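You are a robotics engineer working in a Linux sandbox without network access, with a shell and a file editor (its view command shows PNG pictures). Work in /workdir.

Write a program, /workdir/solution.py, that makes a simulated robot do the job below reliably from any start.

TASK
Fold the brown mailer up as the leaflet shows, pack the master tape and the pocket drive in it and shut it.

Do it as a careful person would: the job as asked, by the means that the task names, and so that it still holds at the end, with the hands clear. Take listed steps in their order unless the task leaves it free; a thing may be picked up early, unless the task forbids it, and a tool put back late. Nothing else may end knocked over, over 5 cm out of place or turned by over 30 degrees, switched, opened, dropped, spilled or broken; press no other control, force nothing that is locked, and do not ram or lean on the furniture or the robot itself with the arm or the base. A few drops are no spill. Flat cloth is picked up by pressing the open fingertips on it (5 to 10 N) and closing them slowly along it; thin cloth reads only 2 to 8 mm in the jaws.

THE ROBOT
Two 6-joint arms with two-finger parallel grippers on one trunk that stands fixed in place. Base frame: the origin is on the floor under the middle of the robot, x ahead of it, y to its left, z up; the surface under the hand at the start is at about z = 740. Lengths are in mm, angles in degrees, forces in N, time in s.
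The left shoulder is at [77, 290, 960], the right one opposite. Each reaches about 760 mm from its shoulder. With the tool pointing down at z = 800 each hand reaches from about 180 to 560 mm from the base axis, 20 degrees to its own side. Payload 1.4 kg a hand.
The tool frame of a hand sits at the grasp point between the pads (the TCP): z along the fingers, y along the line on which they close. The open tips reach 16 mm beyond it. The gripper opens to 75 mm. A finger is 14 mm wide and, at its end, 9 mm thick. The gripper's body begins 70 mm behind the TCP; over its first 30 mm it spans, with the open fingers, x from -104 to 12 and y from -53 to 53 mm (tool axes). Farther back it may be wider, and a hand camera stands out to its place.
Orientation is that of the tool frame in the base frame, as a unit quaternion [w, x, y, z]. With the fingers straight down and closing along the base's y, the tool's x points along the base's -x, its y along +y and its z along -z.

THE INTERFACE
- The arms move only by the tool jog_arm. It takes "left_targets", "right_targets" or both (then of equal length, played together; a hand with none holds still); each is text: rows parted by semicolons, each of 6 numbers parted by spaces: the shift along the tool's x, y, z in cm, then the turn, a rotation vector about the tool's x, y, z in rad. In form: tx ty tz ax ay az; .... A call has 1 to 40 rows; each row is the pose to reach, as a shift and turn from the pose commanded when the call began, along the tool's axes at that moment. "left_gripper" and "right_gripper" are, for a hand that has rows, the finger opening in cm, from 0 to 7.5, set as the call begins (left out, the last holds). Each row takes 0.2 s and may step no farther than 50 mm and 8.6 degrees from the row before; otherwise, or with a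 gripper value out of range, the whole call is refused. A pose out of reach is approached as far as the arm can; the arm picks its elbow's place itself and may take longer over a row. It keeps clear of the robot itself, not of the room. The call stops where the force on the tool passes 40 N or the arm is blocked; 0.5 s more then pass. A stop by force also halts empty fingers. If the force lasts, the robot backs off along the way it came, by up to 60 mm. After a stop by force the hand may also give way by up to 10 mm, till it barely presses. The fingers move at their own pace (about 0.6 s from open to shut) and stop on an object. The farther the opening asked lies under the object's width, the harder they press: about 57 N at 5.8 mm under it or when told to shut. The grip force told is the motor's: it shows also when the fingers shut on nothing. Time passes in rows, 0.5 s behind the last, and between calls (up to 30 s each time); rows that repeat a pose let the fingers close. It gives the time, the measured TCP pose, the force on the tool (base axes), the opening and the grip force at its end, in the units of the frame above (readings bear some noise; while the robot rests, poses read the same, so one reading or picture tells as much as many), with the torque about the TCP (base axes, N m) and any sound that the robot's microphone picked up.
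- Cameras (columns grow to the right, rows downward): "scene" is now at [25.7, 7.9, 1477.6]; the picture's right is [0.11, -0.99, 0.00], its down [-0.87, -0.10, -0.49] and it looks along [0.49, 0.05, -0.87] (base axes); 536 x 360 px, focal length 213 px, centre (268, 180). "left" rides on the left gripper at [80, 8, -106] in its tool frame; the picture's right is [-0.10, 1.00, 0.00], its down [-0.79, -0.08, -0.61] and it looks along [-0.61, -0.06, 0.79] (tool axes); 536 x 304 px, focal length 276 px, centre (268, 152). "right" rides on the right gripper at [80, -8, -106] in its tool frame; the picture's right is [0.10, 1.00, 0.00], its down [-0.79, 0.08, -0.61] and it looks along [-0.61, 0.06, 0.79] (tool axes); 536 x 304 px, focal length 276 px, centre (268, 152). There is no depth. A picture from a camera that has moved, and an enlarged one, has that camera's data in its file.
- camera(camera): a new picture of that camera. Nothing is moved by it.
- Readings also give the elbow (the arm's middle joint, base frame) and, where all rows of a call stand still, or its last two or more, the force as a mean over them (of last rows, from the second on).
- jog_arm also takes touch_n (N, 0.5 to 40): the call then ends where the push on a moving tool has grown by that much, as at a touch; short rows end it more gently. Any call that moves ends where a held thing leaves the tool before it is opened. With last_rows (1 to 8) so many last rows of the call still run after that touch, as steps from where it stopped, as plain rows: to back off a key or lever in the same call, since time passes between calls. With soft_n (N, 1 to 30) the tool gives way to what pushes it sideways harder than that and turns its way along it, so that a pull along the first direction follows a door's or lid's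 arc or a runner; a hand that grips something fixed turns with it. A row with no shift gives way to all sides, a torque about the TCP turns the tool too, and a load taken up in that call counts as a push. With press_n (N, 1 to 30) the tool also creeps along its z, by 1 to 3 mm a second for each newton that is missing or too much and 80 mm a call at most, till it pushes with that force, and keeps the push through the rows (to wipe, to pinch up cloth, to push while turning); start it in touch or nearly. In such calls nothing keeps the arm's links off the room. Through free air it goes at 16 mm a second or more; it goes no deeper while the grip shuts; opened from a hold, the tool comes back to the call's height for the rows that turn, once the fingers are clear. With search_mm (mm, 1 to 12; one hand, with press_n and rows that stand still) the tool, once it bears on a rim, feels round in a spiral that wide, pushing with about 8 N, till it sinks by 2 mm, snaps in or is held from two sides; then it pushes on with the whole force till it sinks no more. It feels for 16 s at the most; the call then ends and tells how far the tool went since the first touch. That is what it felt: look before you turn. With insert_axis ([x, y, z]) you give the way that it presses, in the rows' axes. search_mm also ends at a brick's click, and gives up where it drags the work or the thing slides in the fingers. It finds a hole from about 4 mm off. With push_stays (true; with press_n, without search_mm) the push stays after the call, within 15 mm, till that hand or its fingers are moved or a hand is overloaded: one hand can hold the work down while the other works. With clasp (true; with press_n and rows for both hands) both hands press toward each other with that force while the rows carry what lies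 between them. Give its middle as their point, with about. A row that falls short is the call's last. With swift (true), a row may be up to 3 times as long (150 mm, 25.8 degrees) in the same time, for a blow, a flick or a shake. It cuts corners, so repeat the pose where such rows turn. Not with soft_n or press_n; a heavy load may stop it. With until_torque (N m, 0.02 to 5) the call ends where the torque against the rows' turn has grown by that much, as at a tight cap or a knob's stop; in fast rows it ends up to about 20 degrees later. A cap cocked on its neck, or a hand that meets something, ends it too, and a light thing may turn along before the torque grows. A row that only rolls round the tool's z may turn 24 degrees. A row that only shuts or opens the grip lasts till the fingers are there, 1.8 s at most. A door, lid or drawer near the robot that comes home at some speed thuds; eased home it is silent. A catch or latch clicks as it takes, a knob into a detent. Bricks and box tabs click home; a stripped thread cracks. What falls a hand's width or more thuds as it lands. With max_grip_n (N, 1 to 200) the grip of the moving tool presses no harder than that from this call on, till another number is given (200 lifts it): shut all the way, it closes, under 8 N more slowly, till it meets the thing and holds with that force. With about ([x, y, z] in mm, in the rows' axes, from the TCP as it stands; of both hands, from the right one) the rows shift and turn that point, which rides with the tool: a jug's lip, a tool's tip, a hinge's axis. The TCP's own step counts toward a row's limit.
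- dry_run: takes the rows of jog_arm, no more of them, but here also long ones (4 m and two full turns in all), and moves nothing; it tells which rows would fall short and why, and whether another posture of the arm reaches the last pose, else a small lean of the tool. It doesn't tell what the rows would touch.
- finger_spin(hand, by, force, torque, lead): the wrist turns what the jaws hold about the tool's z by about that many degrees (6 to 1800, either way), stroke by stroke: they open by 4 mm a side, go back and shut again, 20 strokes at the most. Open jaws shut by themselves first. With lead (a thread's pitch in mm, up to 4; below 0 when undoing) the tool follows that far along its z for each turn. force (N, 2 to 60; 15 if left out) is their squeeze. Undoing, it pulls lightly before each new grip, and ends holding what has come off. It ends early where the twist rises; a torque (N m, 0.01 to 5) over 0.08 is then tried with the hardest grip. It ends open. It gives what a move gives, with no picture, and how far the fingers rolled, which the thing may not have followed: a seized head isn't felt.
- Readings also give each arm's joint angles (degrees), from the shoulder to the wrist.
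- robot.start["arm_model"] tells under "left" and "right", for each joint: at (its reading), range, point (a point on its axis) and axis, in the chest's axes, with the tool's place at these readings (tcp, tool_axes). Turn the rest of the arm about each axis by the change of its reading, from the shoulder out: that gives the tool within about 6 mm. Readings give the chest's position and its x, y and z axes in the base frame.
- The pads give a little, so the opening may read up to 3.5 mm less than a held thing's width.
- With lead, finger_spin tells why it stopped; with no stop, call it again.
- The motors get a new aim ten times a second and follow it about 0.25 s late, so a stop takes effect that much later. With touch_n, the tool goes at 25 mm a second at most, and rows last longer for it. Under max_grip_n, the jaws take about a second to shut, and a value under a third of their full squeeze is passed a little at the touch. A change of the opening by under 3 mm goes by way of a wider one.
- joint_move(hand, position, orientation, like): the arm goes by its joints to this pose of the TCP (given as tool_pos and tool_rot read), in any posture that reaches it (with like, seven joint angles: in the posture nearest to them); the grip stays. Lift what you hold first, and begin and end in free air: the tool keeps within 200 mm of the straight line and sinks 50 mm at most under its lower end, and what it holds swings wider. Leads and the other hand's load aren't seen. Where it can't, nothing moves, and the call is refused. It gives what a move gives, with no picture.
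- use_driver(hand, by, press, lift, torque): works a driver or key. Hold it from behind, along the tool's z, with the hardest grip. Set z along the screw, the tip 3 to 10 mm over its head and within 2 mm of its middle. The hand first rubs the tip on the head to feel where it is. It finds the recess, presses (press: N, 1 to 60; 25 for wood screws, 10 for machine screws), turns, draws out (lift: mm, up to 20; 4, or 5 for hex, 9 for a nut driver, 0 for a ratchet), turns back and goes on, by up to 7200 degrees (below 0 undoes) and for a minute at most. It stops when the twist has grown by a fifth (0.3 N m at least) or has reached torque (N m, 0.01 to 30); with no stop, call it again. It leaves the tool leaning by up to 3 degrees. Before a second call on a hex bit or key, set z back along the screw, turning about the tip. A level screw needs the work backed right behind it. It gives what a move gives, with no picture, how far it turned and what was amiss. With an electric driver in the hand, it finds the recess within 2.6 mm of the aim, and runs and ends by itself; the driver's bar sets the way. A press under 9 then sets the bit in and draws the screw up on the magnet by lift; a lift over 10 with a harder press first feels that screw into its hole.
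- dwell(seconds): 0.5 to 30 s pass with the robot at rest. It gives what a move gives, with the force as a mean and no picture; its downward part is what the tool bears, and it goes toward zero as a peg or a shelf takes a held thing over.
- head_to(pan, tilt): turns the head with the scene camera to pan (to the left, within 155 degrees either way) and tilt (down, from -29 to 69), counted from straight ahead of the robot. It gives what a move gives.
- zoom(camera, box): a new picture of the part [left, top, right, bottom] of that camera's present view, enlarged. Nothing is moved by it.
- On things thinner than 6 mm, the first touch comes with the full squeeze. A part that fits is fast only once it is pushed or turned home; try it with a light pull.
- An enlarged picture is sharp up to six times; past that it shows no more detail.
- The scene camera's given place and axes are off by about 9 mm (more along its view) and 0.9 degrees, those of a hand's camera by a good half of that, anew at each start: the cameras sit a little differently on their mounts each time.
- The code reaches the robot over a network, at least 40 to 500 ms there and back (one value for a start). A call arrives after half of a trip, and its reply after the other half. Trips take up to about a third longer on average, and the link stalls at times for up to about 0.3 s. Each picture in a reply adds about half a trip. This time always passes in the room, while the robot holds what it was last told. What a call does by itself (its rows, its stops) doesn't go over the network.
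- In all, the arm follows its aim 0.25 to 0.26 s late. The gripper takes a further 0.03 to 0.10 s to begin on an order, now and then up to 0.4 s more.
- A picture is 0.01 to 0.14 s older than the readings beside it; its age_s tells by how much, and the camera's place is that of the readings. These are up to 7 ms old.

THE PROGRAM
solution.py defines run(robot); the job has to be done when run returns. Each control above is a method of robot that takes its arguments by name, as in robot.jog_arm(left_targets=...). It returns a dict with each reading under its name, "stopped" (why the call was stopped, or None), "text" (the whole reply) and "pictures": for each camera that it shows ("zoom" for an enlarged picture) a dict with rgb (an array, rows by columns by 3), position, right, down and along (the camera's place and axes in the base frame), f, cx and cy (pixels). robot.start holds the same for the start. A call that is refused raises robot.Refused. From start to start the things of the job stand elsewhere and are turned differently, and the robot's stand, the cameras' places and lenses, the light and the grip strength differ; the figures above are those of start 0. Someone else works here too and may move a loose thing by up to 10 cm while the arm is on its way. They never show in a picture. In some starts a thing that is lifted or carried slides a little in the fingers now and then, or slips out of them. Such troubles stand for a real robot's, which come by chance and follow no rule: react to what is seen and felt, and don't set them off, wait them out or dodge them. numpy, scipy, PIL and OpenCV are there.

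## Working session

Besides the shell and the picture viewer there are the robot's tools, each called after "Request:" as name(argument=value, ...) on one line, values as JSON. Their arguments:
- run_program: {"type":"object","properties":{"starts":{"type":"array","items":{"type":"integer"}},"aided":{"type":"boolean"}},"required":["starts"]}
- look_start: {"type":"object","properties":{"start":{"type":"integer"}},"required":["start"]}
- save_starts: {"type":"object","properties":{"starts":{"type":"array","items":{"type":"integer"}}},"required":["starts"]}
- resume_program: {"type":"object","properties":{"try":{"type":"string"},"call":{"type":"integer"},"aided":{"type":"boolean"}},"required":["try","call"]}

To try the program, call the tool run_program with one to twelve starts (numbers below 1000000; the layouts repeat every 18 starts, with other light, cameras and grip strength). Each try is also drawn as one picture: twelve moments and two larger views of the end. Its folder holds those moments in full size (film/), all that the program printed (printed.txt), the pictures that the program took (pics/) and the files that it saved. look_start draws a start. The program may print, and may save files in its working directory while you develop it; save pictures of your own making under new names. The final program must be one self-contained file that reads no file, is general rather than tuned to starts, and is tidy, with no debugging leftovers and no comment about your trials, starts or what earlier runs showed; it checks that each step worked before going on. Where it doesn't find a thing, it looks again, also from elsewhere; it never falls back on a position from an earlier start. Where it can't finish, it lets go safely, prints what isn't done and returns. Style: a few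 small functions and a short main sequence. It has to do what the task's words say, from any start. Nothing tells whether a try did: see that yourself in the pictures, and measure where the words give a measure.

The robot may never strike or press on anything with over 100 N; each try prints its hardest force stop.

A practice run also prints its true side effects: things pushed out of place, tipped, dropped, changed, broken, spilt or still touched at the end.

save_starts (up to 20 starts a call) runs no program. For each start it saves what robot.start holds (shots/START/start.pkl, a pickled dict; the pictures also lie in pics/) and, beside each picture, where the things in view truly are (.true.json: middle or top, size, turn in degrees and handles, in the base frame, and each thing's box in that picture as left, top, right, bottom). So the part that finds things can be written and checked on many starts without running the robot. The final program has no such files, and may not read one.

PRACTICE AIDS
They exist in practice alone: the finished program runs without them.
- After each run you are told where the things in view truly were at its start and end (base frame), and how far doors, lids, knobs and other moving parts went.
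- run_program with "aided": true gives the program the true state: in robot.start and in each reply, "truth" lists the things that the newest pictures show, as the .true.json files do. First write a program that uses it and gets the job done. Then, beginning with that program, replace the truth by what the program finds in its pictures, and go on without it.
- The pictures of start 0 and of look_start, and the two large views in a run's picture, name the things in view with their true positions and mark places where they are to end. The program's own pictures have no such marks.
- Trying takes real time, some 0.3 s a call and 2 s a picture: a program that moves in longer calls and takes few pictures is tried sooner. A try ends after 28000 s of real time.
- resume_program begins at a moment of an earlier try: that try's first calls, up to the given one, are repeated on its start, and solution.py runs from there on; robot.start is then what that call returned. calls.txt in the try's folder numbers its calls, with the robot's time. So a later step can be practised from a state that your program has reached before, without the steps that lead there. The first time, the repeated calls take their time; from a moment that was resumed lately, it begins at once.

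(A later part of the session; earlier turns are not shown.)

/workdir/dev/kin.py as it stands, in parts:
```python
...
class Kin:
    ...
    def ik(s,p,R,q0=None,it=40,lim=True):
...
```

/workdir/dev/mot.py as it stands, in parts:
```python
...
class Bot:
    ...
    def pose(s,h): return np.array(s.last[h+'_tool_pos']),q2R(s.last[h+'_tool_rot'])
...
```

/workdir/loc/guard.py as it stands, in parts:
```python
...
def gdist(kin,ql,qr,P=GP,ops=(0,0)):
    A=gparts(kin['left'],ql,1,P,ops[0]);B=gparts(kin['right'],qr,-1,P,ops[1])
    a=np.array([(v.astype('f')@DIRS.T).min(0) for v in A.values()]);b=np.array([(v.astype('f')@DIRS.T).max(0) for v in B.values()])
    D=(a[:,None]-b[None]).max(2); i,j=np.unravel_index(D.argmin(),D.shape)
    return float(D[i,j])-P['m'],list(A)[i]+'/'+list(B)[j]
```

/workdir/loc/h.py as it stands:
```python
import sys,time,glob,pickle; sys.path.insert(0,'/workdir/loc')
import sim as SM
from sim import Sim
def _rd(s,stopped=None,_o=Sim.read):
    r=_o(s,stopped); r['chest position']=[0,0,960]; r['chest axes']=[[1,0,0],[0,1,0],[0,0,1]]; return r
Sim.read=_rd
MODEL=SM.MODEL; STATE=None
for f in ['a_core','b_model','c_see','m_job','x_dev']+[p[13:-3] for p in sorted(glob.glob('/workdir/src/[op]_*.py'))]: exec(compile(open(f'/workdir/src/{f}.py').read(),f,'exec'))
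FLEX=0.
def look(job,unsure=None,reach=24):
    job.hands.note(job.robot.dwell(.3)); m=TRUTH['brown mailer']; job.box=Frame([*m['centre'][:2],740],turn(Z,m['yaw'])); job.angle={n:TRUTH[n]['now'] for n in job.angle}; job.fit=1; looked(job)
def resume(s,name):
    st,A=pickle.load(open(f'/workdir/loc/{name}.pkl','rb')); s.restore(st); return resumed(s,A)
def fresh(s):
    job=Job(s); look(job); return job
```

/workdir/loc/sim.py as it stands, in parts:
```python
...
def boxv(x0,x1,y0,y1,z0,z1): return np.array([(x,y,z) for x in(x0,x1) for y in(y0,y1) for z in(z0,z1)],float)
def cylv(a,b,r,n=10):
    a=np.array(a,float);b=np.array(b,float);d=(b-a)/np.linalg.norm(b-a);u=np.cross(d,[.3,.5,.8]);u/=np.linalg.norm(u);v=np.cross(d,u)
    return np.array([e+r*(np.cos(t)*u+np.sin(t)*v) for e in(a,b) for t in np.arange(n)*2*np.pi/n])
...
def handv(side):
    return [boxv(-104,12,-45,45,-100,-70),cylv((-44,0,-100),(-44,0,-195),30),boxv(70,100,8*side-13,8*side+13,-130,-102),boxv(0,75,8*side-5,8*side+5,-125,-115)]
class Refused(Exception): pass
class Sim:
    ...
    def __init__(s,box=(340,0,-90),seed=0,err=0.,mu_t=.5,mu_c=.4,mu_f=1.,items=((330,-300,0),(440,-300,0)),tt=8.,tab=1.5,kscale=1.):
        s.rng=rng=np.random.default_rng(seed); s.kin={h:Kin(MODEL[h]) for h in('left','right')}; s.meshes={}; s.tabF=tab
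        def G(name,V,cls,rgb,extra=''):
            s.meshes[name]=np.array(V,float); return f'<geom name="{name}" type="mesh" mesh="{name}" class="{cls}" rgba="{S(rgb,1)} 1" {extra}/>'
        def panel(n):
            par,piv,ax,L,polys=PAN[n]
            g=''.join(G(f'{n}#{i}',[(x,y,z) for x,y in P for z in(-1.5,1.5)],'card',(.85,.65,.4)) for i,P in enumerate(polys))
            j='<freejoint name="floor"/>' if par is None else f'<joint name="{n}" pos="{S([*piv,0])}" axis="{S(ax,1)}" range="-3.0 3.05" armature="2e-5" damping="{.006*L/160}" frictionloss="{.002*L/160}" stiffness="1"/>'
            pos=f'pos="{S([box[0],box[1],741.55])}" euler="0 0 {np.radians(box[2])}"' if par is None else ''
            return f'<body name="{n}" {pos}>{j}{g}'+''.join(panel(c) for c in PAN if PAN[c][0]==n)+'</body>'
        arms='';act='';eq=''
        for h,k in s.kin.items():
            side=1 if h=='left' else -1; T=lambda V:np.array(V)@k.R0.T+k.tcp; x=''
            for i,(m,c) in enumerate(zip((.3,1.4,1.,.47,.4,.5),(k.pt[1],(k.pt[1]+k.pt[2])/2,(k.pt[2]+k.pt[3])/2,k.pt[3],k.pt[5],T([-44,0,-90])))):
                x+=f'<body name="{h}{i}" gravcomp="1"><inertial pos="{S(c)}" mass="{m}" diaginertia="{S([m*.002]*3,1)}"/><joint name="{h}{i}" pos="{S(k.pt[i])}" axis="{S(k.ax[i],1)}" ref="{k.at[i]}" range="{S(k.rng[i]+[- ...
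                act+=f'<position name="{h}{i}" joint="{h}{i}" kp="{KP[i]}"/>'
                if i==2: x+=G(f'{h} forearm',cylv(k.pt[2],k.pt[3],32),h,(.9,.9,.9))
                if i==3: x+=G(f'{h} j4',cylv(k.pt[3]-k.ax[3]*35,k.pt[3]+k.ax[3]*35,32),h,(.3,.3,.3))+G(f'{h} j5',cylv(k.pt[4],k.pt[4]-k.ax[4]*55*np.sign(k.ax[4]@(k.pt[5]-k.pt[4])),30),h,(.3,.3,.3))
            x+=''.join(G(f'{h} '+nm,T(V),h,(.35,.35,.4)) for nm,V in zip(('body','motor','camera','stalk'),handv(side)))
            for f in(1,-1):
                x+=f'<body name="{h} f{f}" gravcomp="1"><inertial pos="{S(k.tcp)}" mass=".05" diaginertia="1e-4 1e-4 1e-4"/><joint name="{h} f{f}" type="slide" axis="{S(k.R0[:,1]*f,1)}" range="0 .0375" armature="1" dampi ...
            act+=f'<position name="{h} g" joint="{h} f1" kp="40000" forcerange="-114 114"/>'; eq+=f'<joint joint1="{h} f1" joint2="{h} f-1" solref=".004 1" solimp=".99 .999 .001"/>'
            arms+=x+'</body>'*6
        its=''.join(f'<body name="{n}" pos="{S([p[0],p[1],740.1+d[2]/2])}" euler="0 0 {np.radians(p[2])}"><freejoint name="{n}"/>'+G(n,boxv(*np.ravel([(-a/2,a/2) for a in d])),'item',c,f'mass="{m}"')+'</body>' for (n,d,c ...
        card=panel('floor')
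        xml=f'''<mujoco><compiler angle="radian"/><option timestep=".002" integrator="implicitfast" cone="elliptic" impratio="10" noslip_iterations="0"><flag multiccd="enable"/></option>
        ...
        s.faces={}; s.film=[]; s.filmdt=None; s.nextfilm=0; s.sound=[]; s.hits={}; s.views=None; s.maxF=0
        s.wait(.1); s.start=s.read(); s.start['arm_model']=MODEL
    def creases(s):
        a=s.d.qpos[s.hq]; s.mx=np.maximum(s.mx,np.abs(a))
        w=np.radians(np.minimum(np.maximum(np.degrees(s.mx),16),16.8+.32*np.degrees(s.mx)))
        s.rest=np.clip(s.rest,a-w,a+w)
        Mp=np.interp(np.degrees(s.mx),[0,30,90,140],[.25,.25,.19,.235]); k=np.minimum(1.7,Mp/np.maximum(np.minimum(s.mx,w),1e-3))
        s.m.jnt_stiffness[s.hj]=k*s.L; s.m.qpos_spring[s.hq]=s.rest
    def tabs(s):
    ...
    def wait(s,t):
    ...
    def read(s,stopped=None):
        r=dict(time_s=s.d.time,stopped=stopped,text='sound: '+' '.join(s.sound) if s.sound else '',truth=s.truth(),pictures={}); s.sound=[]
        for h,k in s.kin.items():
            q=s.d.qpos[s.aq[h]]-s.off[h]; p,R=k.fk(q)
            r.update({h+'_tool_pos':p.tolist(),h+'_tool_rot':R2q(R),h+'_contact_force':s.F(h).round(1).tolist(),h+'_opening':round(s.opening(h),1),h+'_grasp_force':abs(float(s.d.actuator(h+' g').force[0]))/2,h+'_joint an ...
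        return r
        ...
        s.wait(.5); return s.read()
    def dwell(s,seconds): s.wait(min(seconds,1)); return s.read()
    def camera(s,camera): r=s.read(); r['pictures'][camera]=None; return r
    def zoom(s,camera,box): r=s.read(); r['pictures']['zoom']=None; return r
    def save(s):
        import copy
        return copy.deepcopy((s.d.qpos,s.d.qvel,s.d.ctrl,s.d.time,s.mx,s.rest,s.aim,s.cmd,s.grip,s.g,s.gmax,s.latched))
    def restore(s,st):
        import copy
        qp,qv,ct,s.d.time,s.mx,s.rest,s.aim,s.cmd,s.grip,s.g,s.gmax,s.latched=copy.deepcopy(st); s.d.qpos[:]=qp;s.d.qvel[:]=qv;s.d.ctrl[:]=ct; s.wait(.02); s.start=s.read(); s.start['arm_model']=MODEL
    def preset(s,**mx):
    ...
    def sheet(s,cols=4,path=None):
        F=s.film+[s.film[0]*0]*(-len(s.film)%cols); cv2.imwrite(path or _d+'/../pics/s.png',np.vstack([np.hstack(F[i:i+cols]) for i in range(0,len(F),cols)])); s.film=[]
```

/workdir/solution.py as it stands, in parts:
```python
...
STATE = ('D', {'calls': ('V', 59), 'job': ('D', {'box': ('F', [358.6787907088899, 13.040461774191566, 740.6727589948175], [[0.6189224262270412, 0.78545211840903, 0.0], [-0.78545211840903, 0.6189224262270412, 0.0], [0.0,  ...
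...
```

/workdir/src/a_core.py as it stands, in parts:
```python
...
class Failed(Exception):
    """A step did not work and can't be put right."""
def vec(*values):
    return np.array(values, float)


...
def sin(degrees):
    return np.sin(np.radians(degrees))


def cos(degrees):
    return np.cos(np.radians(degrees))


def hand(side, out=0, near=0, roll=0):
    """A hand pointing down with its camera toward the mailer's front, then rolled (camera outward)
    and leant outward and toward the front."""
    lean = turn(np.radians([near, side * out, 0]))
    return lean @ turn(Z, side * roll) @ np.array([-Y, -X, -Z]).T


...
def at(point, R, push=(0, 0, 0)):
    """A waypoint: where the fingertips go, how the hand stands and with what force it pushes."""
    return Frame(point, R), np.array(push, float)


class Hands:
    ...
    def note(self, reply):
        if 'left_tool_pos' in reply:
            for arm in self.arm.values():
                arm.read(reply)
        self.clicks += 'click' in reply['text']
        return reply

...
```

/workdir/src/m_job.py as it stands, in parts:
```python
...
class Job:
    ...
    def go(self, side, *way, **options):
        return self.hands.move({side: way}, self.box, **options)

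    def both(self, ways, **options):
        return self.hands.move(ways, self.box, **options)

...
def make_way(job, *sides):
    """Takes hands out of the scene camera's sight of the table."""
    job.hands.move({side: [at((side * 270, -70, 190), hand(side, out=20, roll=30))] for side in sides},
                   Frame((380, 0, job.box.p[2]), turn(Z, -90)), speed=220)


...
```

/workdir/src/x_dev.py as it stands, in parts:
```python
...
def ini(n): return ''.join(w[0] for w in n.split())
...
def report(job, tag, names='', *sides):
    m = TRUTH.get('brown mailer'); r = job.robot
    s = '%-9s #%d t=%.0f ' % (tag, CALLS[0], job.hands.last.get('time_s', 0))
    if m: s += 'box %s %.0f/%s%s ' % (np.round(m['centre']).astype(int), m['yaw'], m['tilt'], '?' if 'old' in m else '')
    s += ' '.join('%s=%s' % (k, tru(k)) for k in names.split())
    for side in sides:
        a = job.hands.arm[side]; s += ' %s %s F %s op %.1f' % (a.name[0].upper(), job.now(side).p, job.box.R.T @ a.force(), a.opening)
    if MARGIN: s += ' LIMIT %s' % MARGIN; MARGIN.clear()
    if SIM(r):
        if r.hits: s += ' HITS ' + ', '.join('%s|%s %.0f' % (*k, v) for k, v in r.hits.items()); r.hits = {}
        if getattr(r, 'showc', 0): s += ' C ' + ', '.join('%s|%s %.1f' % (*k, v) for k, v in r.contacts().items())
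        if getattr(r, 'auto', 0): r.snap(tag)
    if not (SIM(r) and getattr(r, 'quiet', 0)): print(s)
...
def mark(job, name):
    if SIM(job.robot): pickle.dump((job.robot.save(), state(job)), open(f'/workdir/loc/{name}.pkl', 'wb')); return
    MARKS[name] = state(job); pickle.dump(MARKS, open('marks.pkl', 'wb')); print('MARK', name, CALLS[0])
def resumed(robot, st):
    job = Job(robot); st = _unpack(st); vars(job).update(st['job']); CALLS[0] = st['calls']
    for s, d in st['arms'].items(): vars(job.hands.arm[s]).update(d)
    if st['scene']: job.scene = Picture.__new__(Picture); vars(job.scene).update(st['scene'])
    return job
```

```bash
cd /workdir && python3 - <<'EOF'
s=open('/workdir/loc/guard.py').read()
import re
s=re.sub(r"GP=dict\(.*\)\n","GP={'px': 33.0, 'py': 55.0, 'pz': 87.0, 'cx': 63.0, 'cy': 27.0, 'mr': 26.0, 'j5r': 39.0, 'j5l': 49.0, 'j4r': 23.0, 'j4l': 42.0, 'j4a': 74.0, 'j4b': 63.0, 'br': 37.0, 'fo': -7.0, 'fr': 36.0, 'cam': 14.0, 'cz': 90.0, 'm': -4.0}\n",s)
open('/workdir/loc/guard.py','w').write(s)
s=open('/workdir/loc/sim.py').read()
s=s.replace("""                s.wait(.1)
                for h in rows:""","""                s.wait(.1)
                if t==1:
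                    g=gdist(s.kin,s.aim['left'],s.aim['right']); s.guard=min(getattr(s,'guard',(99,'')),g)
                for h in rows:""")
s=s.replace("class Refused(Exception)","from guard import gdist\nclass Refused(Exception)")
s=s.replace("G(f'{h} j4',cylv(k.pt[3]-k.ax[3]*35,k.pt[3]+k.ax[3]*35,32)","G(f'{h} j4',cylv(k.pt[3]-k.ax[3]*55,k.pt[3]+k.ax[3]*55,28)")
s=s.replace("return [boxv(-104,12,-45,45,-100,-70),","return [np.r_[boxv(-104,12,-22,22,-100,-70),boxv(-80,-8,-53,53,-100,-74)],")
# creep
s=s.replace("        s.rest=np.clip(s.rest,a-w,a+w)\n","        s.rest=np.clip(s.rest,a-w,a+w)\n        s.rest+=(a-s.rest)*.008*.011*(np.abs(a-s.rest)>.5*w)\n")
open('/workdir/loc/sim.py','w').write(s)
s=open('/workdir/src/x_dev.py').read()
s=s.replace("        if r.hits:","        if getattr(r, 'guard', (99,))[0] < 25: s += ' GUARD %.0f %s' % r.guard\n        r.guard = (99, '')\n        if r.hits:")
open('/workdir/src/x_dev.py','w').write(s)
s=open('/workdir/loc/sim.py').read()
s=s.replace("def dwell(s,seconds): s.wait(min(seconds,1)); return s.read()","""def dwell(s,seconds):
        s.wait(min(seconds,1))
        for _ in range(int(max(0,seconds-1)/.008)): s.creases()
        return s.read()
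    def joint_move(s,hand,position,orientation,like=None):
        from scipy.spatial.transform import Rotation
        h=hand; w,x,y,z=orientation; s.cmd[h]=(np.array(position,float),Rotation.from_quat([x,y,z,w]).as_matrix()); q0=s.aim[h]; q,_=s.kin[h].ik(*s.cmd[h],q0)
        for t in np.linspace(0,1,10): s.aim[h]=q0+(q-q0)*t; s.wait(.1)
        s.wait(.4); return s.read()""")
open('/workdir/loc/sim.py','w').write(s)
EOF
cat > src/p_fold.py <<'EOF'


def hold(job, side, point, R, push=(0, 0, -18), grip=0):
    """Presses fingertips on the card."""
    point = vec(*point, 5)
    job.go(side, at(point + 85 * Z, R), at(point + 14 * Z, R), speed=220, grip=grip)
    job.go(side, at(point - 4 * Z, R), speed=60)
    job.go(side, at(job.now(side).p, R, push))


def lift_off(job, *sides, height=95):
    now = {side: job.now(side) for side in sides}
    job.both({side: [at(pose.p, pose.R), at((*pose.p[:2], max(pose.p[2], height)), pose.R)] for side, pose in now.items()}, speed=200)


class Flap:
    """A wall of the mailer, and the point of an edge by which a hand raises it."""

    def __init__(self, name, side, pivot, edge, moment):
        self.name, self.side = name, side
        self.pivot = vec(*pivot, 1.5)
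        self.radius = np.linalg.norm(vec(*edge, 1.5) - self.pivot)
        self.out = (vec(*edge, 1.5) - self.pivot) / self.radius
        self.force = moment / self.radius

    def along(self, angle):
        return self.out * cos(angle) + Z * sin(angle)

    def normal(self, angle):
        return Z * cos(angle) - self.out * sin(angle)

    def edge(self, angle):
        return self.pivot + self.radius * self.along(angle)

    def behind(self, angle, overlap):
        """Where the fingertips are when they lie against the flap, so far below its edge."""
        point = self.edge(angle) - overlap * self.along(max(angle, 90)) + 8 * self.out
        return np.maximum(point, (-np.inf, -np.inf, 3))


def break_crease(job, flap, R, squeeze, top):
    """Slides the shut fingers over the table against the edge of a flat wall and lifts it by friction."""
    side, out = flap.side, flap.out
    beside = flap.edge(0) + 12 * out + 3 * Z
    job.go(side, at(beside + 70 * Z, R), at(beside + 10 * Z, R), speed=220, grip=0)
    job.go(side, at(beside - 6 * Z, R), at(beside - 6 * Z, R, -3.5 * Z), speed=40)
    start = job.now(side).p - 4 * out
    job.go(side, *[at(start, R, -share * 7.5 * out - 3.5 * Z) for share in np.linspace(.3, 1, 8)])
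    offset = job.now(side).p - flap.edge(0)
    report(job, 'touch', ini(flap.name), side, -side)
    if abs(offset @ out - 7) > 9:
        raise Failed('the fingers missed the edge of the ' + flap.name)
    way = []
    for angle in (0, 3, *range(10, top + 1, 10)):
        lift = flap.force * min(1, angle / 8)
        push = squeeze * np.interp(angle, [30, 70], [1, .6])
        way.append(at(flap.edge(angle) + offset, R, -push * out + max((lift - push * sin(angle)) / cos(angle), -1) * Z))
    job.go(side, *way, speed=flap.radius * .8)
    report(job, 'lift', ini(flap.name), side, -side)
    job.go(side, at(job.now(side).p + 8 * out, R), at(flap.edge(top / 2) + 25 * out + 12 * Z, R), speed=150)


def push_over(job, flap, R, top, overlap, seconds, last=1):
    """Gets behind a wall that has begun to rise, pushes it on to the top angle and holds it there."""
    side, start = flap.side, job.angle[flap.name]
    first = flap.behind(start, overlap) + 14 * flap.out
    job.go(side, at(first + 10 * flap.out + (overlap + 20) * Z, R), at(first, R), speed=220, grip=0)
    way = [at(flap.behind(a, overlap), R, flap.force * np.interp(a, [start, start + 12], [0, 1])
              * (np.interp(a, [start, start * 1.5 + 25], [0, 1]) * flap.normal(a) - np.interp(a, [35, 50, 80], [.8, .6, 0]) * flap.along(a)))
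           for a in np.linspace(start, top, 14)]
    job.go(side, *way, at(flap.behind(top, overlap), R, last * flap.force * flap.normal(top)), speed=flap.radius)
    job.hands.note(job.robot.dwell(seconds=seconds))
    report(job, 'over', ini(flap.name) + ' l llw', side, -side)
    job.go(side, *[at(flap.behind(a, overlap), R) for a in np.linspace(top - 10, 65, 6)], at(flap.behind(62, -25), R), speed=200)
    report(job, 'rest', ini(flap.name) + ' l llw', side, -side)


def raise_front(job):
    flap = Flap('front wall', 1, (26, -51.5), (26, -112.3), 265)
    if job.angle[flap.name] < 8:
        hold(job, -1, (0, 22), hand(-1, near=-35, roll=90), (0, -4, -18))
        break_crease(job, flap, hand(1, roll=-90), 7.5, 50)
    else:
        hold(job, -1, (-10, 62), hand(-1, near=-35, roll=90), (0, -3, -15))
        push_over(job, flap, hand(1, near=15, roll=-90), 142, 13, 6, 1.6)


def raise_back(job):
    flap = Flap('back wall', -1, (-92, 51.5), (-92, 199), 265)
    if job.angle[flap.name] < 8:
        hold(job, 1, (-20, 5), hand(1, out=30, roll=60), (0, 3, -18))
        break_crease(job, flap, hand(-1, out=10, roll=90), 5, 40)
    else:
        hold(job, 1, (145, 0), hand(1, out=30, roll=0), (0, 0, -18))
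        push_over(job, flap, hand(-1, out=36, roll=85), 146, 18, 10, 1.3)
EOF
cat > dev/m9.py <<'EOF'
def step(job, f, unsure, name=None):
    try: f(job)
    except Failed as e: print('FAILED', e)
    lift_off(job, 1, -1); make_way(job, 1, -1); report(job, 'away'); look(job, unsure)
    if name: mark(job, name)
def run(robot):
    job = resumed(robot, STATE) if STATE else fresh(robot)
    step(job, raise_front, {'front wall': (0, 45)})
    step(job, raise_front, {'front wall': (10, 100)}, 'front')
    step(job, raise_back, {'back wall': (0, 40)}, 'back1')
    step(job, raise_back, {'back wall': (10, 100)}, 'back')
EOF
cat > loc/t2.py <<'EOF'
exec(open('/workdir/loc/h.py').read())
s=Sim(box=(365,12,-48),items=((430,-350,0),(540,-350,0)),mu_t=.42); s.auto=1; s.views=[(70,25,(0,30,80),520)]
exec(open(sys.argv[1]).read())
try: run(s)
finally: s.sheet()
EOF
time python3 loc/t2.py dev/m9.py
```

```text
look      #1 fit 1.00 box [365.  12. 740.] -48.0 err [0. 0.] 0.0 tilt 0 
touch     #7 t=12 box [365  12 742] -48/0 fw=-0 R [  29.  -120.5    0.1] F [-0.   7.2 -3.2] op -0.0 L [ 0.  25.5  7.5] F [ -0.1  -4.  -17.8] op -0.0
lift      #8 t=14 box [366  12 742] -48/0 fw=8 R [ 37.5 -45.8  60.2] F [-0.6  0.1 -0.1] op -0.0 L [ 0.2 25.8  7.5] F [ -0.  -4. -18.] op -0.0
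away      #11 t=21 box [366  12 742] -48/0  GUARD 24 j4/j5
look      #12 fit 1.00 box [365.5  12.1 740. ] -47.7 err [0. 0.] 0.0 tilt 0 fw=8(8)
touch     #18 t=33 box [365  12 742] -48/0 fw=8 R [  28.7 -120.6    0.1] F [ 0.   7.2 -3.3] op -0.0 L [ 0.1 25.4  7.5] F [ -0.1  -3.9 -17.8] op -0.0
lift      #19 t=36 box [366  12 742] -48/0 fw=64 R [ 28.8 -87.2  47.5] F [0.6 4.3 0.7] op -0.0 L [ 0.1 25.3  7.5] F [ -0.1  -3.9 -17.8] op -0.0
away      #22 t=42 box [366  12 742] -48/0 
look      #23 fit 1.00 box [365.5  12.  740. ] -47.6 err [0. 0.] 0.0 tilt 0 fw=27(27)
touch     #29 t=53 box [366  12 742] -48/0 bw=0 L [-93.1 208.6   1.3] F [-0.  -7.3 -3.5] op -0.0 R [-15.6   6.8   7.9] F [ -0.1   2.8 -17.8] op -0.0
lift      #30 t=55 box [366  12 742] -48/0 bw=34 L [-93.5 175.6  92.9] F [-0.4 -4.5  0.7] op -0.0 R [-15.5   7.1   7.9] F [ -0.1   2.8 -17.8] op -0.0
away      #33 t=61 box [366  12 745] -48/4 
look      #34 fit 1.00 box [365.8  12.2 740. ] -47.6 err [0. 0.] 0.0 tilt 4 fw=27(27) bw=4(4)
touch     #40 t=72 box [366  12 742] -48/0 bw=4 L [-93.2 210.1   1.2] F [ 0.  -7.5 -3.4] op -0.0 R [-15.5   7.    7.9] F [ -0.1   2.8 -17.8] op -0.0
lift      #41 t=75 box [366  12 742] -48/0 bw=38 L [-93.6 171.9  91.8] F [-0.5 -3.7  0.9] op -0.0 R [-15.5   7.3   7.9] F [ -0.1   2.8 -17.8] op -0.0
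away      #44 t=81 box [366  12 742] -48/0 
look      #45 fit 1.00 box [365.9  12.1 740. ] -47.6 err [0. 0.] 0.0 tilt 0 fw=27(27) bw=7(7)
real	0m35.058s
user	0m34.671s
sys	0m0.121s
```

View /workdir/pics/s.png

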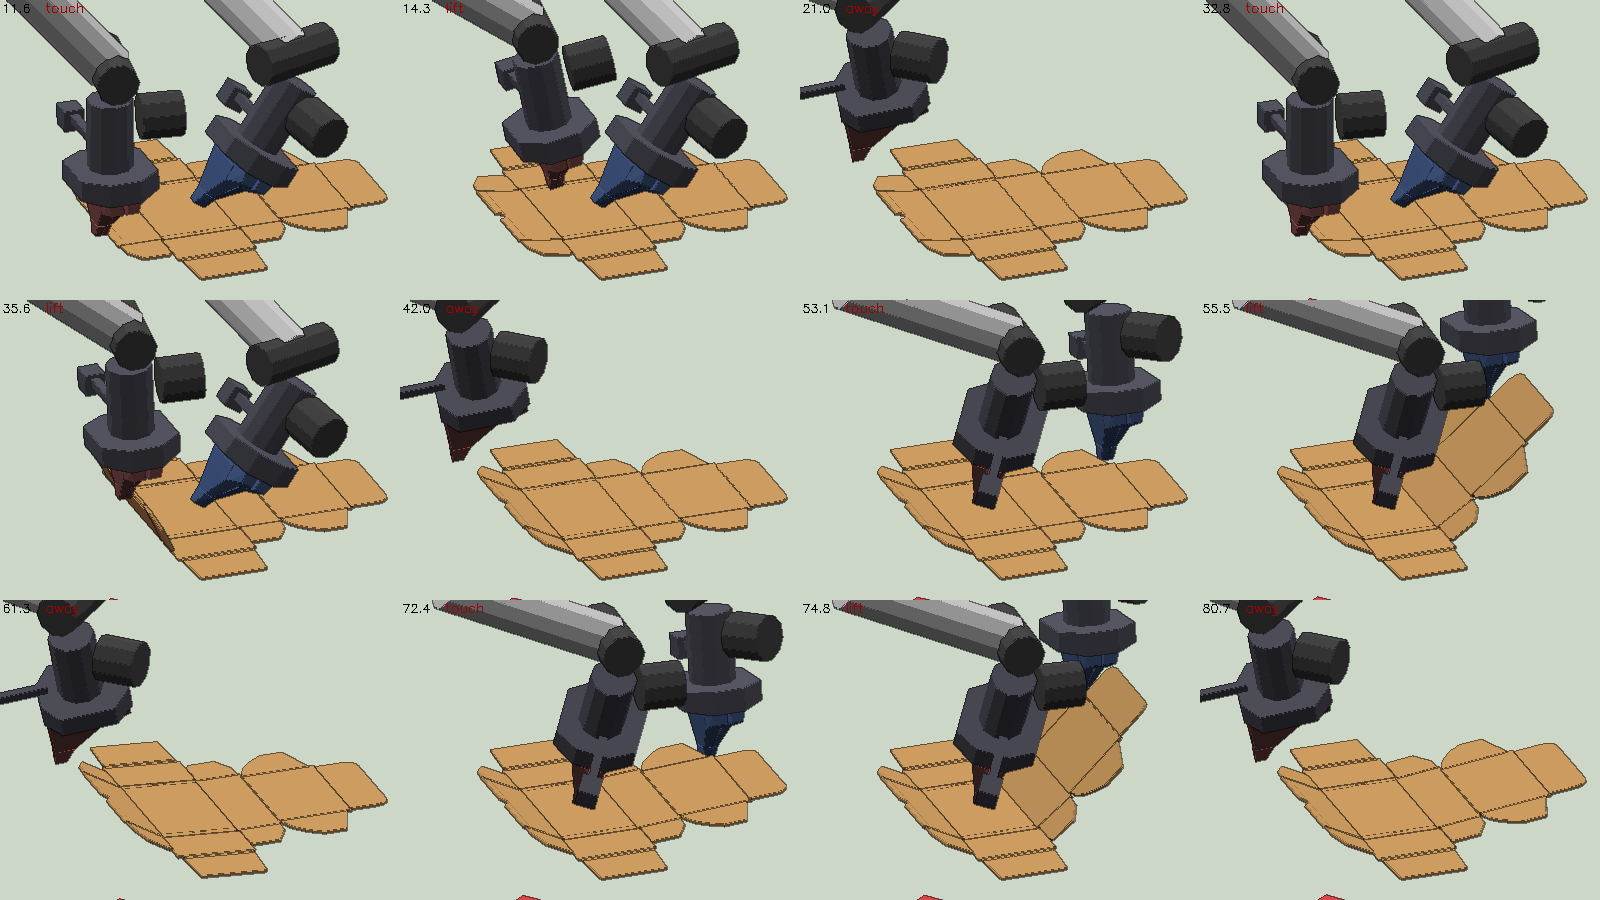

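```bash
cd /workdir; ls; ls src dev loc; wc -l src/*
```

```text
dev
loc
pics
runs
shots
solution.py
src
start0
dev:
build.sh
e1.py
e10.py
e2.py
e3.py
e4.py
e5.py
e6.py
e7.py
e8.py
e9.py
kin.py
m1.py
m2.py
m3.py
m4.py
m5.py
m6.py
m7.py
m8.py
m9.py
mk.sh
model.py
mot.py
sheet.py
t1.py
t2.py
t3.py
t4.py
t5.py
t6.py
true_poses.json
v.py
v1.py
v2.py
v3.py
v4.py
v5.py
v6.py

loc:
back.pkl
back1.pkl
front.pkl
g1.py
g2.py
guard.py
h.py
held.pkl
one.pkl
sim.py
t0.py
t1.py
t2.py
tmp.pkl
two.pkl

src:
a_core.py
b_model.py
c_see.py
m_job.py
o_place.py
p_fold.py
x_dev.py
  235 src/a_core.py
   92 src/b_model.py
  159 src/c_see.py
  207 src/m_job.py
   47 src/o_place.py
   95 src/p_fold.py
   84 src/x_dev.py
  919 total
```

```bash
cd /workdir; cat src/a_core.py src/b_model.py
```

```text
"""Fold the brown mailer, pack the master tape and the pocket drive, and shut it.

Lengths are in mm, angles in degrees and forces in N. The mailer's frame has its origin on the table
under the middle of its floor, X along its length, Y toward the lid and Z up. A side is +1 (right) or -1.
"""
import cv2
import numpy as np
from scipy.spatial.transform import Rotation

X, Y, Z = np.eye(3)
NAME = {1: 'right', -1: 'left'}
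STIFFNESS = np.array([80, 80, 80, 10, 10, 10.])  # of the joints, N m per rad
FLEX = .055  # a loaded link gives way by this share of its joint's trail, and the readings don't show it
CUBE = np.mgrid[-1:2:2, -1:2:2, -1:2:2].reshape(3, -1).T
JOINTS = [0, 1, 3, 4, 5, 6]  # the third of the seven readings is no real joint
TIP = 16.  # the fingertips lie this far beyond the TCP


class Failed(Exception):
    """A step did not work and can't be put right."""


def vec(*values):
    return np.array(values, float)


def turn(axis, degrees=None):
    """The rotation about an axis, or the one given by a rotation vector in rad."""
    axis = np.asarray(axis, float)
    return cv2.Rodrigues(axis if degrees is None else axis * np.radians(degrees))[0]


def rotvec(R):
    return Rotation.from_matrix(R).as_rotvec()


def wrap(degrees):
    return (degrees + 180) % 360 - 180


def sin(degrees):
    return np.sin(np.radians(degrees))


def cos(degrees):
    return np.cos(np.radians(degrees))


def hand(side, out=0, near=0, roll=0):
    """A hand pointing down with its camera toward the mailer's front, then rolled (camera outward)
    and leant outward and toward the front."""
    lean = turn(np.radians([near, side * out, 0]))
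    return lean @ turn(Z, side * roll) @ np.array([-Y, -X, -Z]).T


class Frame:
    """A place and a rotation."""

    def __init__(self, p=(0, 0, 0), R=np.eye(3)):
        self.p, self.R = np.array(p, float), np.array(R, float)

    def __call__(self, points):
        return np.asarray(points, float) @ self.R.T + self.p

    def __matmul__(self, other):
        return Frame(self(other.p), self.R @ other.R)

    def inverse(self):
        return Frame(-self.R.T @ self.p, self.R.T)

    def toward(self, other, share):
        return Frame(self.p + (other.p - self.p) * share, self.R @ turn(rotvec(self.R.T @ other.R) * share))

    def gap(self, other):
        return np.linalg.norm(self.p - other.p), np.degrees(np.linalg.norm(rotvec(self.R.T @ other.R)))

    @property
    def yaw(self):
        return np.degrees(np.arctan2(self.R[1, 0], self.R[0, 0]))


class Arm:
    """One arm's kinematics. Its poses are those of the point between the fingertips."""

    def __init__(self, side, reading, model):
        self.side, self.name = side, NAME[side]
        chest = Frame(reading['chest position'], np.array(reading['chest axes']).T)
        self.at = np.radians(model['at'])[JOINTS]
        self.limits = np.radians(model['range'])[JOINTS].T
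        self.points = chest(model['point'])[JOINTS]
        axes = (np.array(model['axis']) @ chest.R.T)[JOINTS]
        self.axes = axes / np.linalg.norm(axes, axis=1)[:, None]
        tool = Rotation.from_matrix(np.array(model['tool_axes']).T).as_matrix()
        self.home = chest @ Frame(model['tcp'], tool) @ Frame(TIP * Z)
        self.offset = np.zeros(6)  # from the joints' readings to their true angles
        self.shift = np.zeros(3)  # from where the arm is told to stand to where it does
        self.mount = Frame()  # from where the hand's camera is told to sit to where it does
        self.read(reading)
        self.settle()

    def read(self, reading):
        w, x, y, z = reading[self.name + '_tool_rot']
        self.pose = Frame(reading[self.name + '_tool_pos'], Rotation.from_quat([x, y, z, w]).as_matrix()) @ Frame(TIP * Z)
        self.q = self.solve(self.pose, np.radians(reading[self.name + '_joint angles'])[JOINTS])[0]
        self.opening = reading[self.name + '_opening']

    def settle(self):
        """Takes the present pose as what the motors were last told."""
        self.sent = self.pose
        self.aim, self.push = self.true_pose(), np.zeros(3)

    def links(self, q):
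        """The pose at these joint angles, and a point and the axis of each joint."""
        link, points, axes = Frame(), [], []
        for point, axis, angle in zip(self.points, self.axes, q - self.at):
            points.append(link(point))
            axes.append(link.R @ axis)
            R = turn(axis * angle)
            link = link @ Frame(point - R @ point, R)
        return link @ self.home, np.array(points), np.array(axes)

    def forward(self, q):
        """The pose and the Jacobian at these joint angles."""
        pose, points, axes = self.links(q)
        return pose, np.vstack([np.cross(axes, pose.p - points).T, axes.T])

    def solve(self, pose, q):
        """The joint angles near q for a pose, and by how much they miss it."""
        weight = vec(1, 1, 1, 200, 200, 200)
        for _ in range(40):
            now, J = self.forward(q)
            miss = weight * np.r_[pose.p - now.p, rotvec(pose.R @ now.R.T)]
            if np.linalg.norm(miss) < .05:
                break
            J = J * weight[:, None]
            step = np.linalg.solve(J.T @ J + 25 * np.eye(6), J.T @ miss)
            q = np.clip(q + step * min(1, .5 / np.abs(step).max()), *self.limits)
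        return q, np.linalg.norm(miss)

    def loaded(self, pose, push, q):
        """What to tell the soft joints so that they push with a force at a true pose."""
        q, miss = self.solve(Frame(-self.shift) @ pose, q)
        trail = self.forward(q)[1][:3].T @ push / 1000 / STIFFNESS
        return self.links(q - self.offset + (1 + FLEX) * trail)[0], q, miss

    def trail(self):
        return self.solve(self.sent, self.q)[0] - self.q

    def force(self):
        """The force with which the fingertips push, from how far the joints trail."""
        weight = vec(1, 1, 1, 6, 6, 6)
        lever = self.forward(self.q)[1][:3].T * weight[:, None] / 1000
        return np.linalg.lstsq(lever, STIFFNESS * self.trail() * weight, rcond=None)[0]

    def true_pose(self):
        return Frame(self.shift) @ self.links(self.q + self.offset - FLEX * self.trail())[0]

    def fingers(self):
        """Points whose hulls cover the fingers and the palm."""
        pose = self.true_pose()
        corners = (7, -6, 8), (7, 8, 8), (-12, -6, 6), (-12, 8, 6), (16, -6, -75), (16, 32, -75), (-70, -6, -60), (-70, 32, -60)
        return [pose([(x, side * (self.opening / 2 + y), z) for x, y, z in corners]) for side in NAME] \
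            + [pose((-45, 0, -88) + CUBE * (60, 75, 12))]

    def parts(self):
        """Points whose hulls cover the whole arm."""
        pose, joints = self.true_pose(), self.links(self.q + self.offset)[1] + self.shift
        rods = [(joints[1], joints[2], 48), (joints[2], joints[3], 40), (joints[3], joints[4], 48),
                (joints[4], pose((-44, 0, -120)), 36), (pose((0, 0, -135)), pose((85, 0, -128)), 18)]
        return self.fingers() + [np.r_[a + CUBE * radius, b + CUBE * radius] for a, b, radius in rods]


def at(point, R, push=(0, 0, 0)):
    """A waypoint: where the fingertips go, how the hand stands and with what force it pushes."""
    return Frame(point, R), np.array(push, float)


class Hands:
    """Moves both arms along waypoints."""

    def __init__(self, robot):
        self.robot = robot
        self.arm = {side: Arm(side, robot.start, robot.start['arm_model'][name]) for side, name in NAME.items()}
        self.clicks = 0

    def note(self, reply):
        if 'left_tool_pos' in reply:
            for arm in self.arm.values():
                arm.read(reply)
        self.clicks += 'click' in reply['text']
        return reply

    def plan(self, arm, way, frame, speed):
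        """Rows (told pose, meant pose, force) through the waypoints."""
        rows, q, last, last_push, told = [], arm.q, arm.aim, arm.push, arm.sent
        for pose, push in way:
            pose, push = frame @ pose, frame.R @ push
            shift, angle = last.gap(pose)
            count = max(shift / (speed / 5), angle / 6.5, np.linalg.norm(push - last_push) / 5, .1)
            for share in np.linspace(0, 1, int(np.ceil(count)) + 1)[1:]:
                meant, force = last.toward(pose, share), last_push + (push - last_push) * share
                target, q, miss = arm.loaded(meant, force, q)
                self.check(arm, q, miss)
                shift, angle = told.gap(target)
                parts = int(max(shift / 42, angle / 8)) + 1
                rows += [(told.toward(target, (i + 1) / parts), meant, force) for i in range(parts)]
                told = target
            last, last_push = pose, push
        return rows

    def check(self, arm, q, miss):
        if miss > 25:
            raise Failed('a pose is out of reach of the %s hand' % arm.name)

    def move(self, ways, frame=Frame(), speed=100, grip=None, **options):
        """Takes the hands through their waypoints together."""
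        rows = {side: self.plan(self.arm[side], way, frame, speed) for side, way in ways.items()}
        count = max(len(r) for r in rows.values())
        rows = {side: [r[i * len(r) // count] for i in range(count)] for side, r in rows.items()}
        for first in range(0, count, 40):
            call = dict(options)
            for side in rows:
                arm = self.arm[side]
                steps = [(arm.sent @ Frame(-TIP * Z)).inverse() @ row[0] @ Frame(-TIP * Z) for row in rows[side][first:first + 40]]
                call[arm.name + '_targets'] = '; '.join('%.3f %.3f %.3f %.5f %.5f %.5f' % (*s.p / 10, *rotvec(s.R)) for s in steps)
                if grip is not None:
                    call[arm.name + '_gripper'] = float(np.clip(grip, 0, 75)) / 10
            stopped = self.note(self.robot.jog_arm(**call))['stopped']
            if stopped:
                for arm in self.arm.values():
                    arm.settle()
                raise Failed('a move was stopped')
            for side in rows:
                arm = self.arm[side]
                arm.sent, arm.aim, arm.push = rows[side][first:first + 40][-1]


def flip(points, sx=1, sy=1):
    return [(x * sx, y * sy) for x, y in points]


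def whole(half):
    return half + flip(half, -1)[::-1]


def blank():
    """Each panel of the mailer: its parent, a point of its crease, the crease's axis and its flat outline."""
    ear = [(80, 55), (123, 55), (127, 59), (127, 94), (102, 109), (80, 110.4)]
    wing = [(72, 115), (79, 116), (90, 120.5), (99, 126.5), (107, 134), (116, 145), (124, 157), (124, 187.5), (72, 205.5)]
    notch = [(11 * cos(a), 11 * sin(a) - 112.3) for a in (0, 30, 60, 90)]
    panels = {'floor': (None, (0, 0), X, whole([(80, -51.5), (83.3, -51.5), (83.3, 51.5), (80, 51.5)])),
              'front wall': ('floor', (0, -51.5), -X, whole([(80, -51.5), (80, -112.3)] + notch)),
              'back wall': ('floor', (0, 51.5), X, whole([(80, 51.5), (80, 112.3)])),
              'lid': ('back wall', (0, 112.3), X, whole([(72, 112.3), (72, 212.3)])),
              'tuck flap': ('lid', (0, 212.3), X, whole([(67.5, 212.3), (67.5, 251), (65.5, 259), (60, 265), (52, 267)]))}
    for side, name in NAME.items():
        for part, parent, outline in (
                ('front ear', 'front wall', flip(ear, 1, -1)), ('back ear', 'back wall', ear), ('lid wing', 'lid', wing),
                ('outer wall', 'floor', [(83.3, -51.5), (89, -53), (144.3, -53), (144.3, 53), (89, 53), (83.3, 51.5)]),
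                ('wall top', name + ' outer wall', [(144.3, -49), (151.1, -49), (151.1, 49), (144.3, 49)]),
                ('inner wall', name + ' wall top', [(151.1, -49), (209.5, -45.5), (209.5, 45.5), (151.1, 49)])):
            panels[name + ' ' + part] = (parent, (side * outline[0][0], 0), -side * Y, flip(outline, side))
    return panels


PANELS = blank()
SLOTS = [flip([(74, -11), (78.5, -11), (78.5, 11), (74, 11)], side) for side in NAME]
GRID = vec(220, 120)  # the flat blank is drawn in half millimetres from this far left and in front of the origin


def draw_blank():
    labels = np.full((800, 880), -1, np.int16)
    for label, outline in [*enumerate(p[3] for p in PANELS.values()), *((-1, slot) for slot in SLOTS)]:
        cv2.fillPoly(labels, [np.int32((outline + GRID) * 32)], label, shift=4)
    return labels


LABELS = draw_blank()


def panel_at(flat):
    """The number of the panel at each point of the flat blank, or -1."""
    u, v = np.clip(np.nan_to_num((flat[..., :2] + GRID) * 2 + .5), 0, (879, 799)).astype(int).T
    return LABELS[v, u].T


def along_outline(outline, step):
    """Points along an outline, with their outward normals."""
    outline = np.array(outline, float)
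    outline = outline if cv2.contourArea(np.float32(outline), True) > 0 else outline[::-1]
    for a, b in zip(outline, np.roll(outline, -1, axis=0)):
        length = np.linalg.norm(b - a)
        count = round(length / step)
        for i in range(count):
            yield vec(*(a + (b - a) * (i + .5) / count), 0), vec(b[1] - a[1], a[0] - b[0], 0) / length


def cut_edges():
    """Points on the cut edges of the blank: their panels, places and outward normals."""
    edges = [(i, p, n) for i, panel in enumerate(PANELS.values()) for p, n in along_outline(panel[3], 4)
             if panel_at(p + 1.2 * n) < 0]
    edges += [(0, p, -n) for slot in SLOTS for p, n in along_outline(slot, 2.2)]
    return [np.array(column) for column in zip(*edges)]


EDGE_PANEL, EDGE_POINT, EDGE_NORMAL = cut_edges()


def panel_frames(angle):
    """For each panel, the frame that takes its flat middle plane to its place in the folded mailer."""
    frames = {None: Frame(1.5 * Z)}
    for name, (parent, point, axis, _) in PANELS.items():
        R, point = turn(axis, angle.get(name, 0)), vec(*point, 0)
        frames[name] = frames[parent] @ Frame(point - R @ point, R)
    return {name: frames[name] for name in PANELS}


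def hidden(points, eye, frames):
    """Which of the points a panel hides from the eye."""
    behind = np.zeros(len(points), bool)
    for label, frame in enumerate(frames):
        start, end = frame.inverse()(eye), frame.inverse()(points)
        for height in (-1.2, 1.2):
            share = (start[2] - height) / (start[2] - end[:, 2] + 1e-9)
            behind |= (share > 0) & (share < 1) & (panel_at(start + share[:, None] * (end - start)) == label) \
                & ((1 - share) * np.linalg.norm(end - start, axis=1) > 1.5)
    return behind
```

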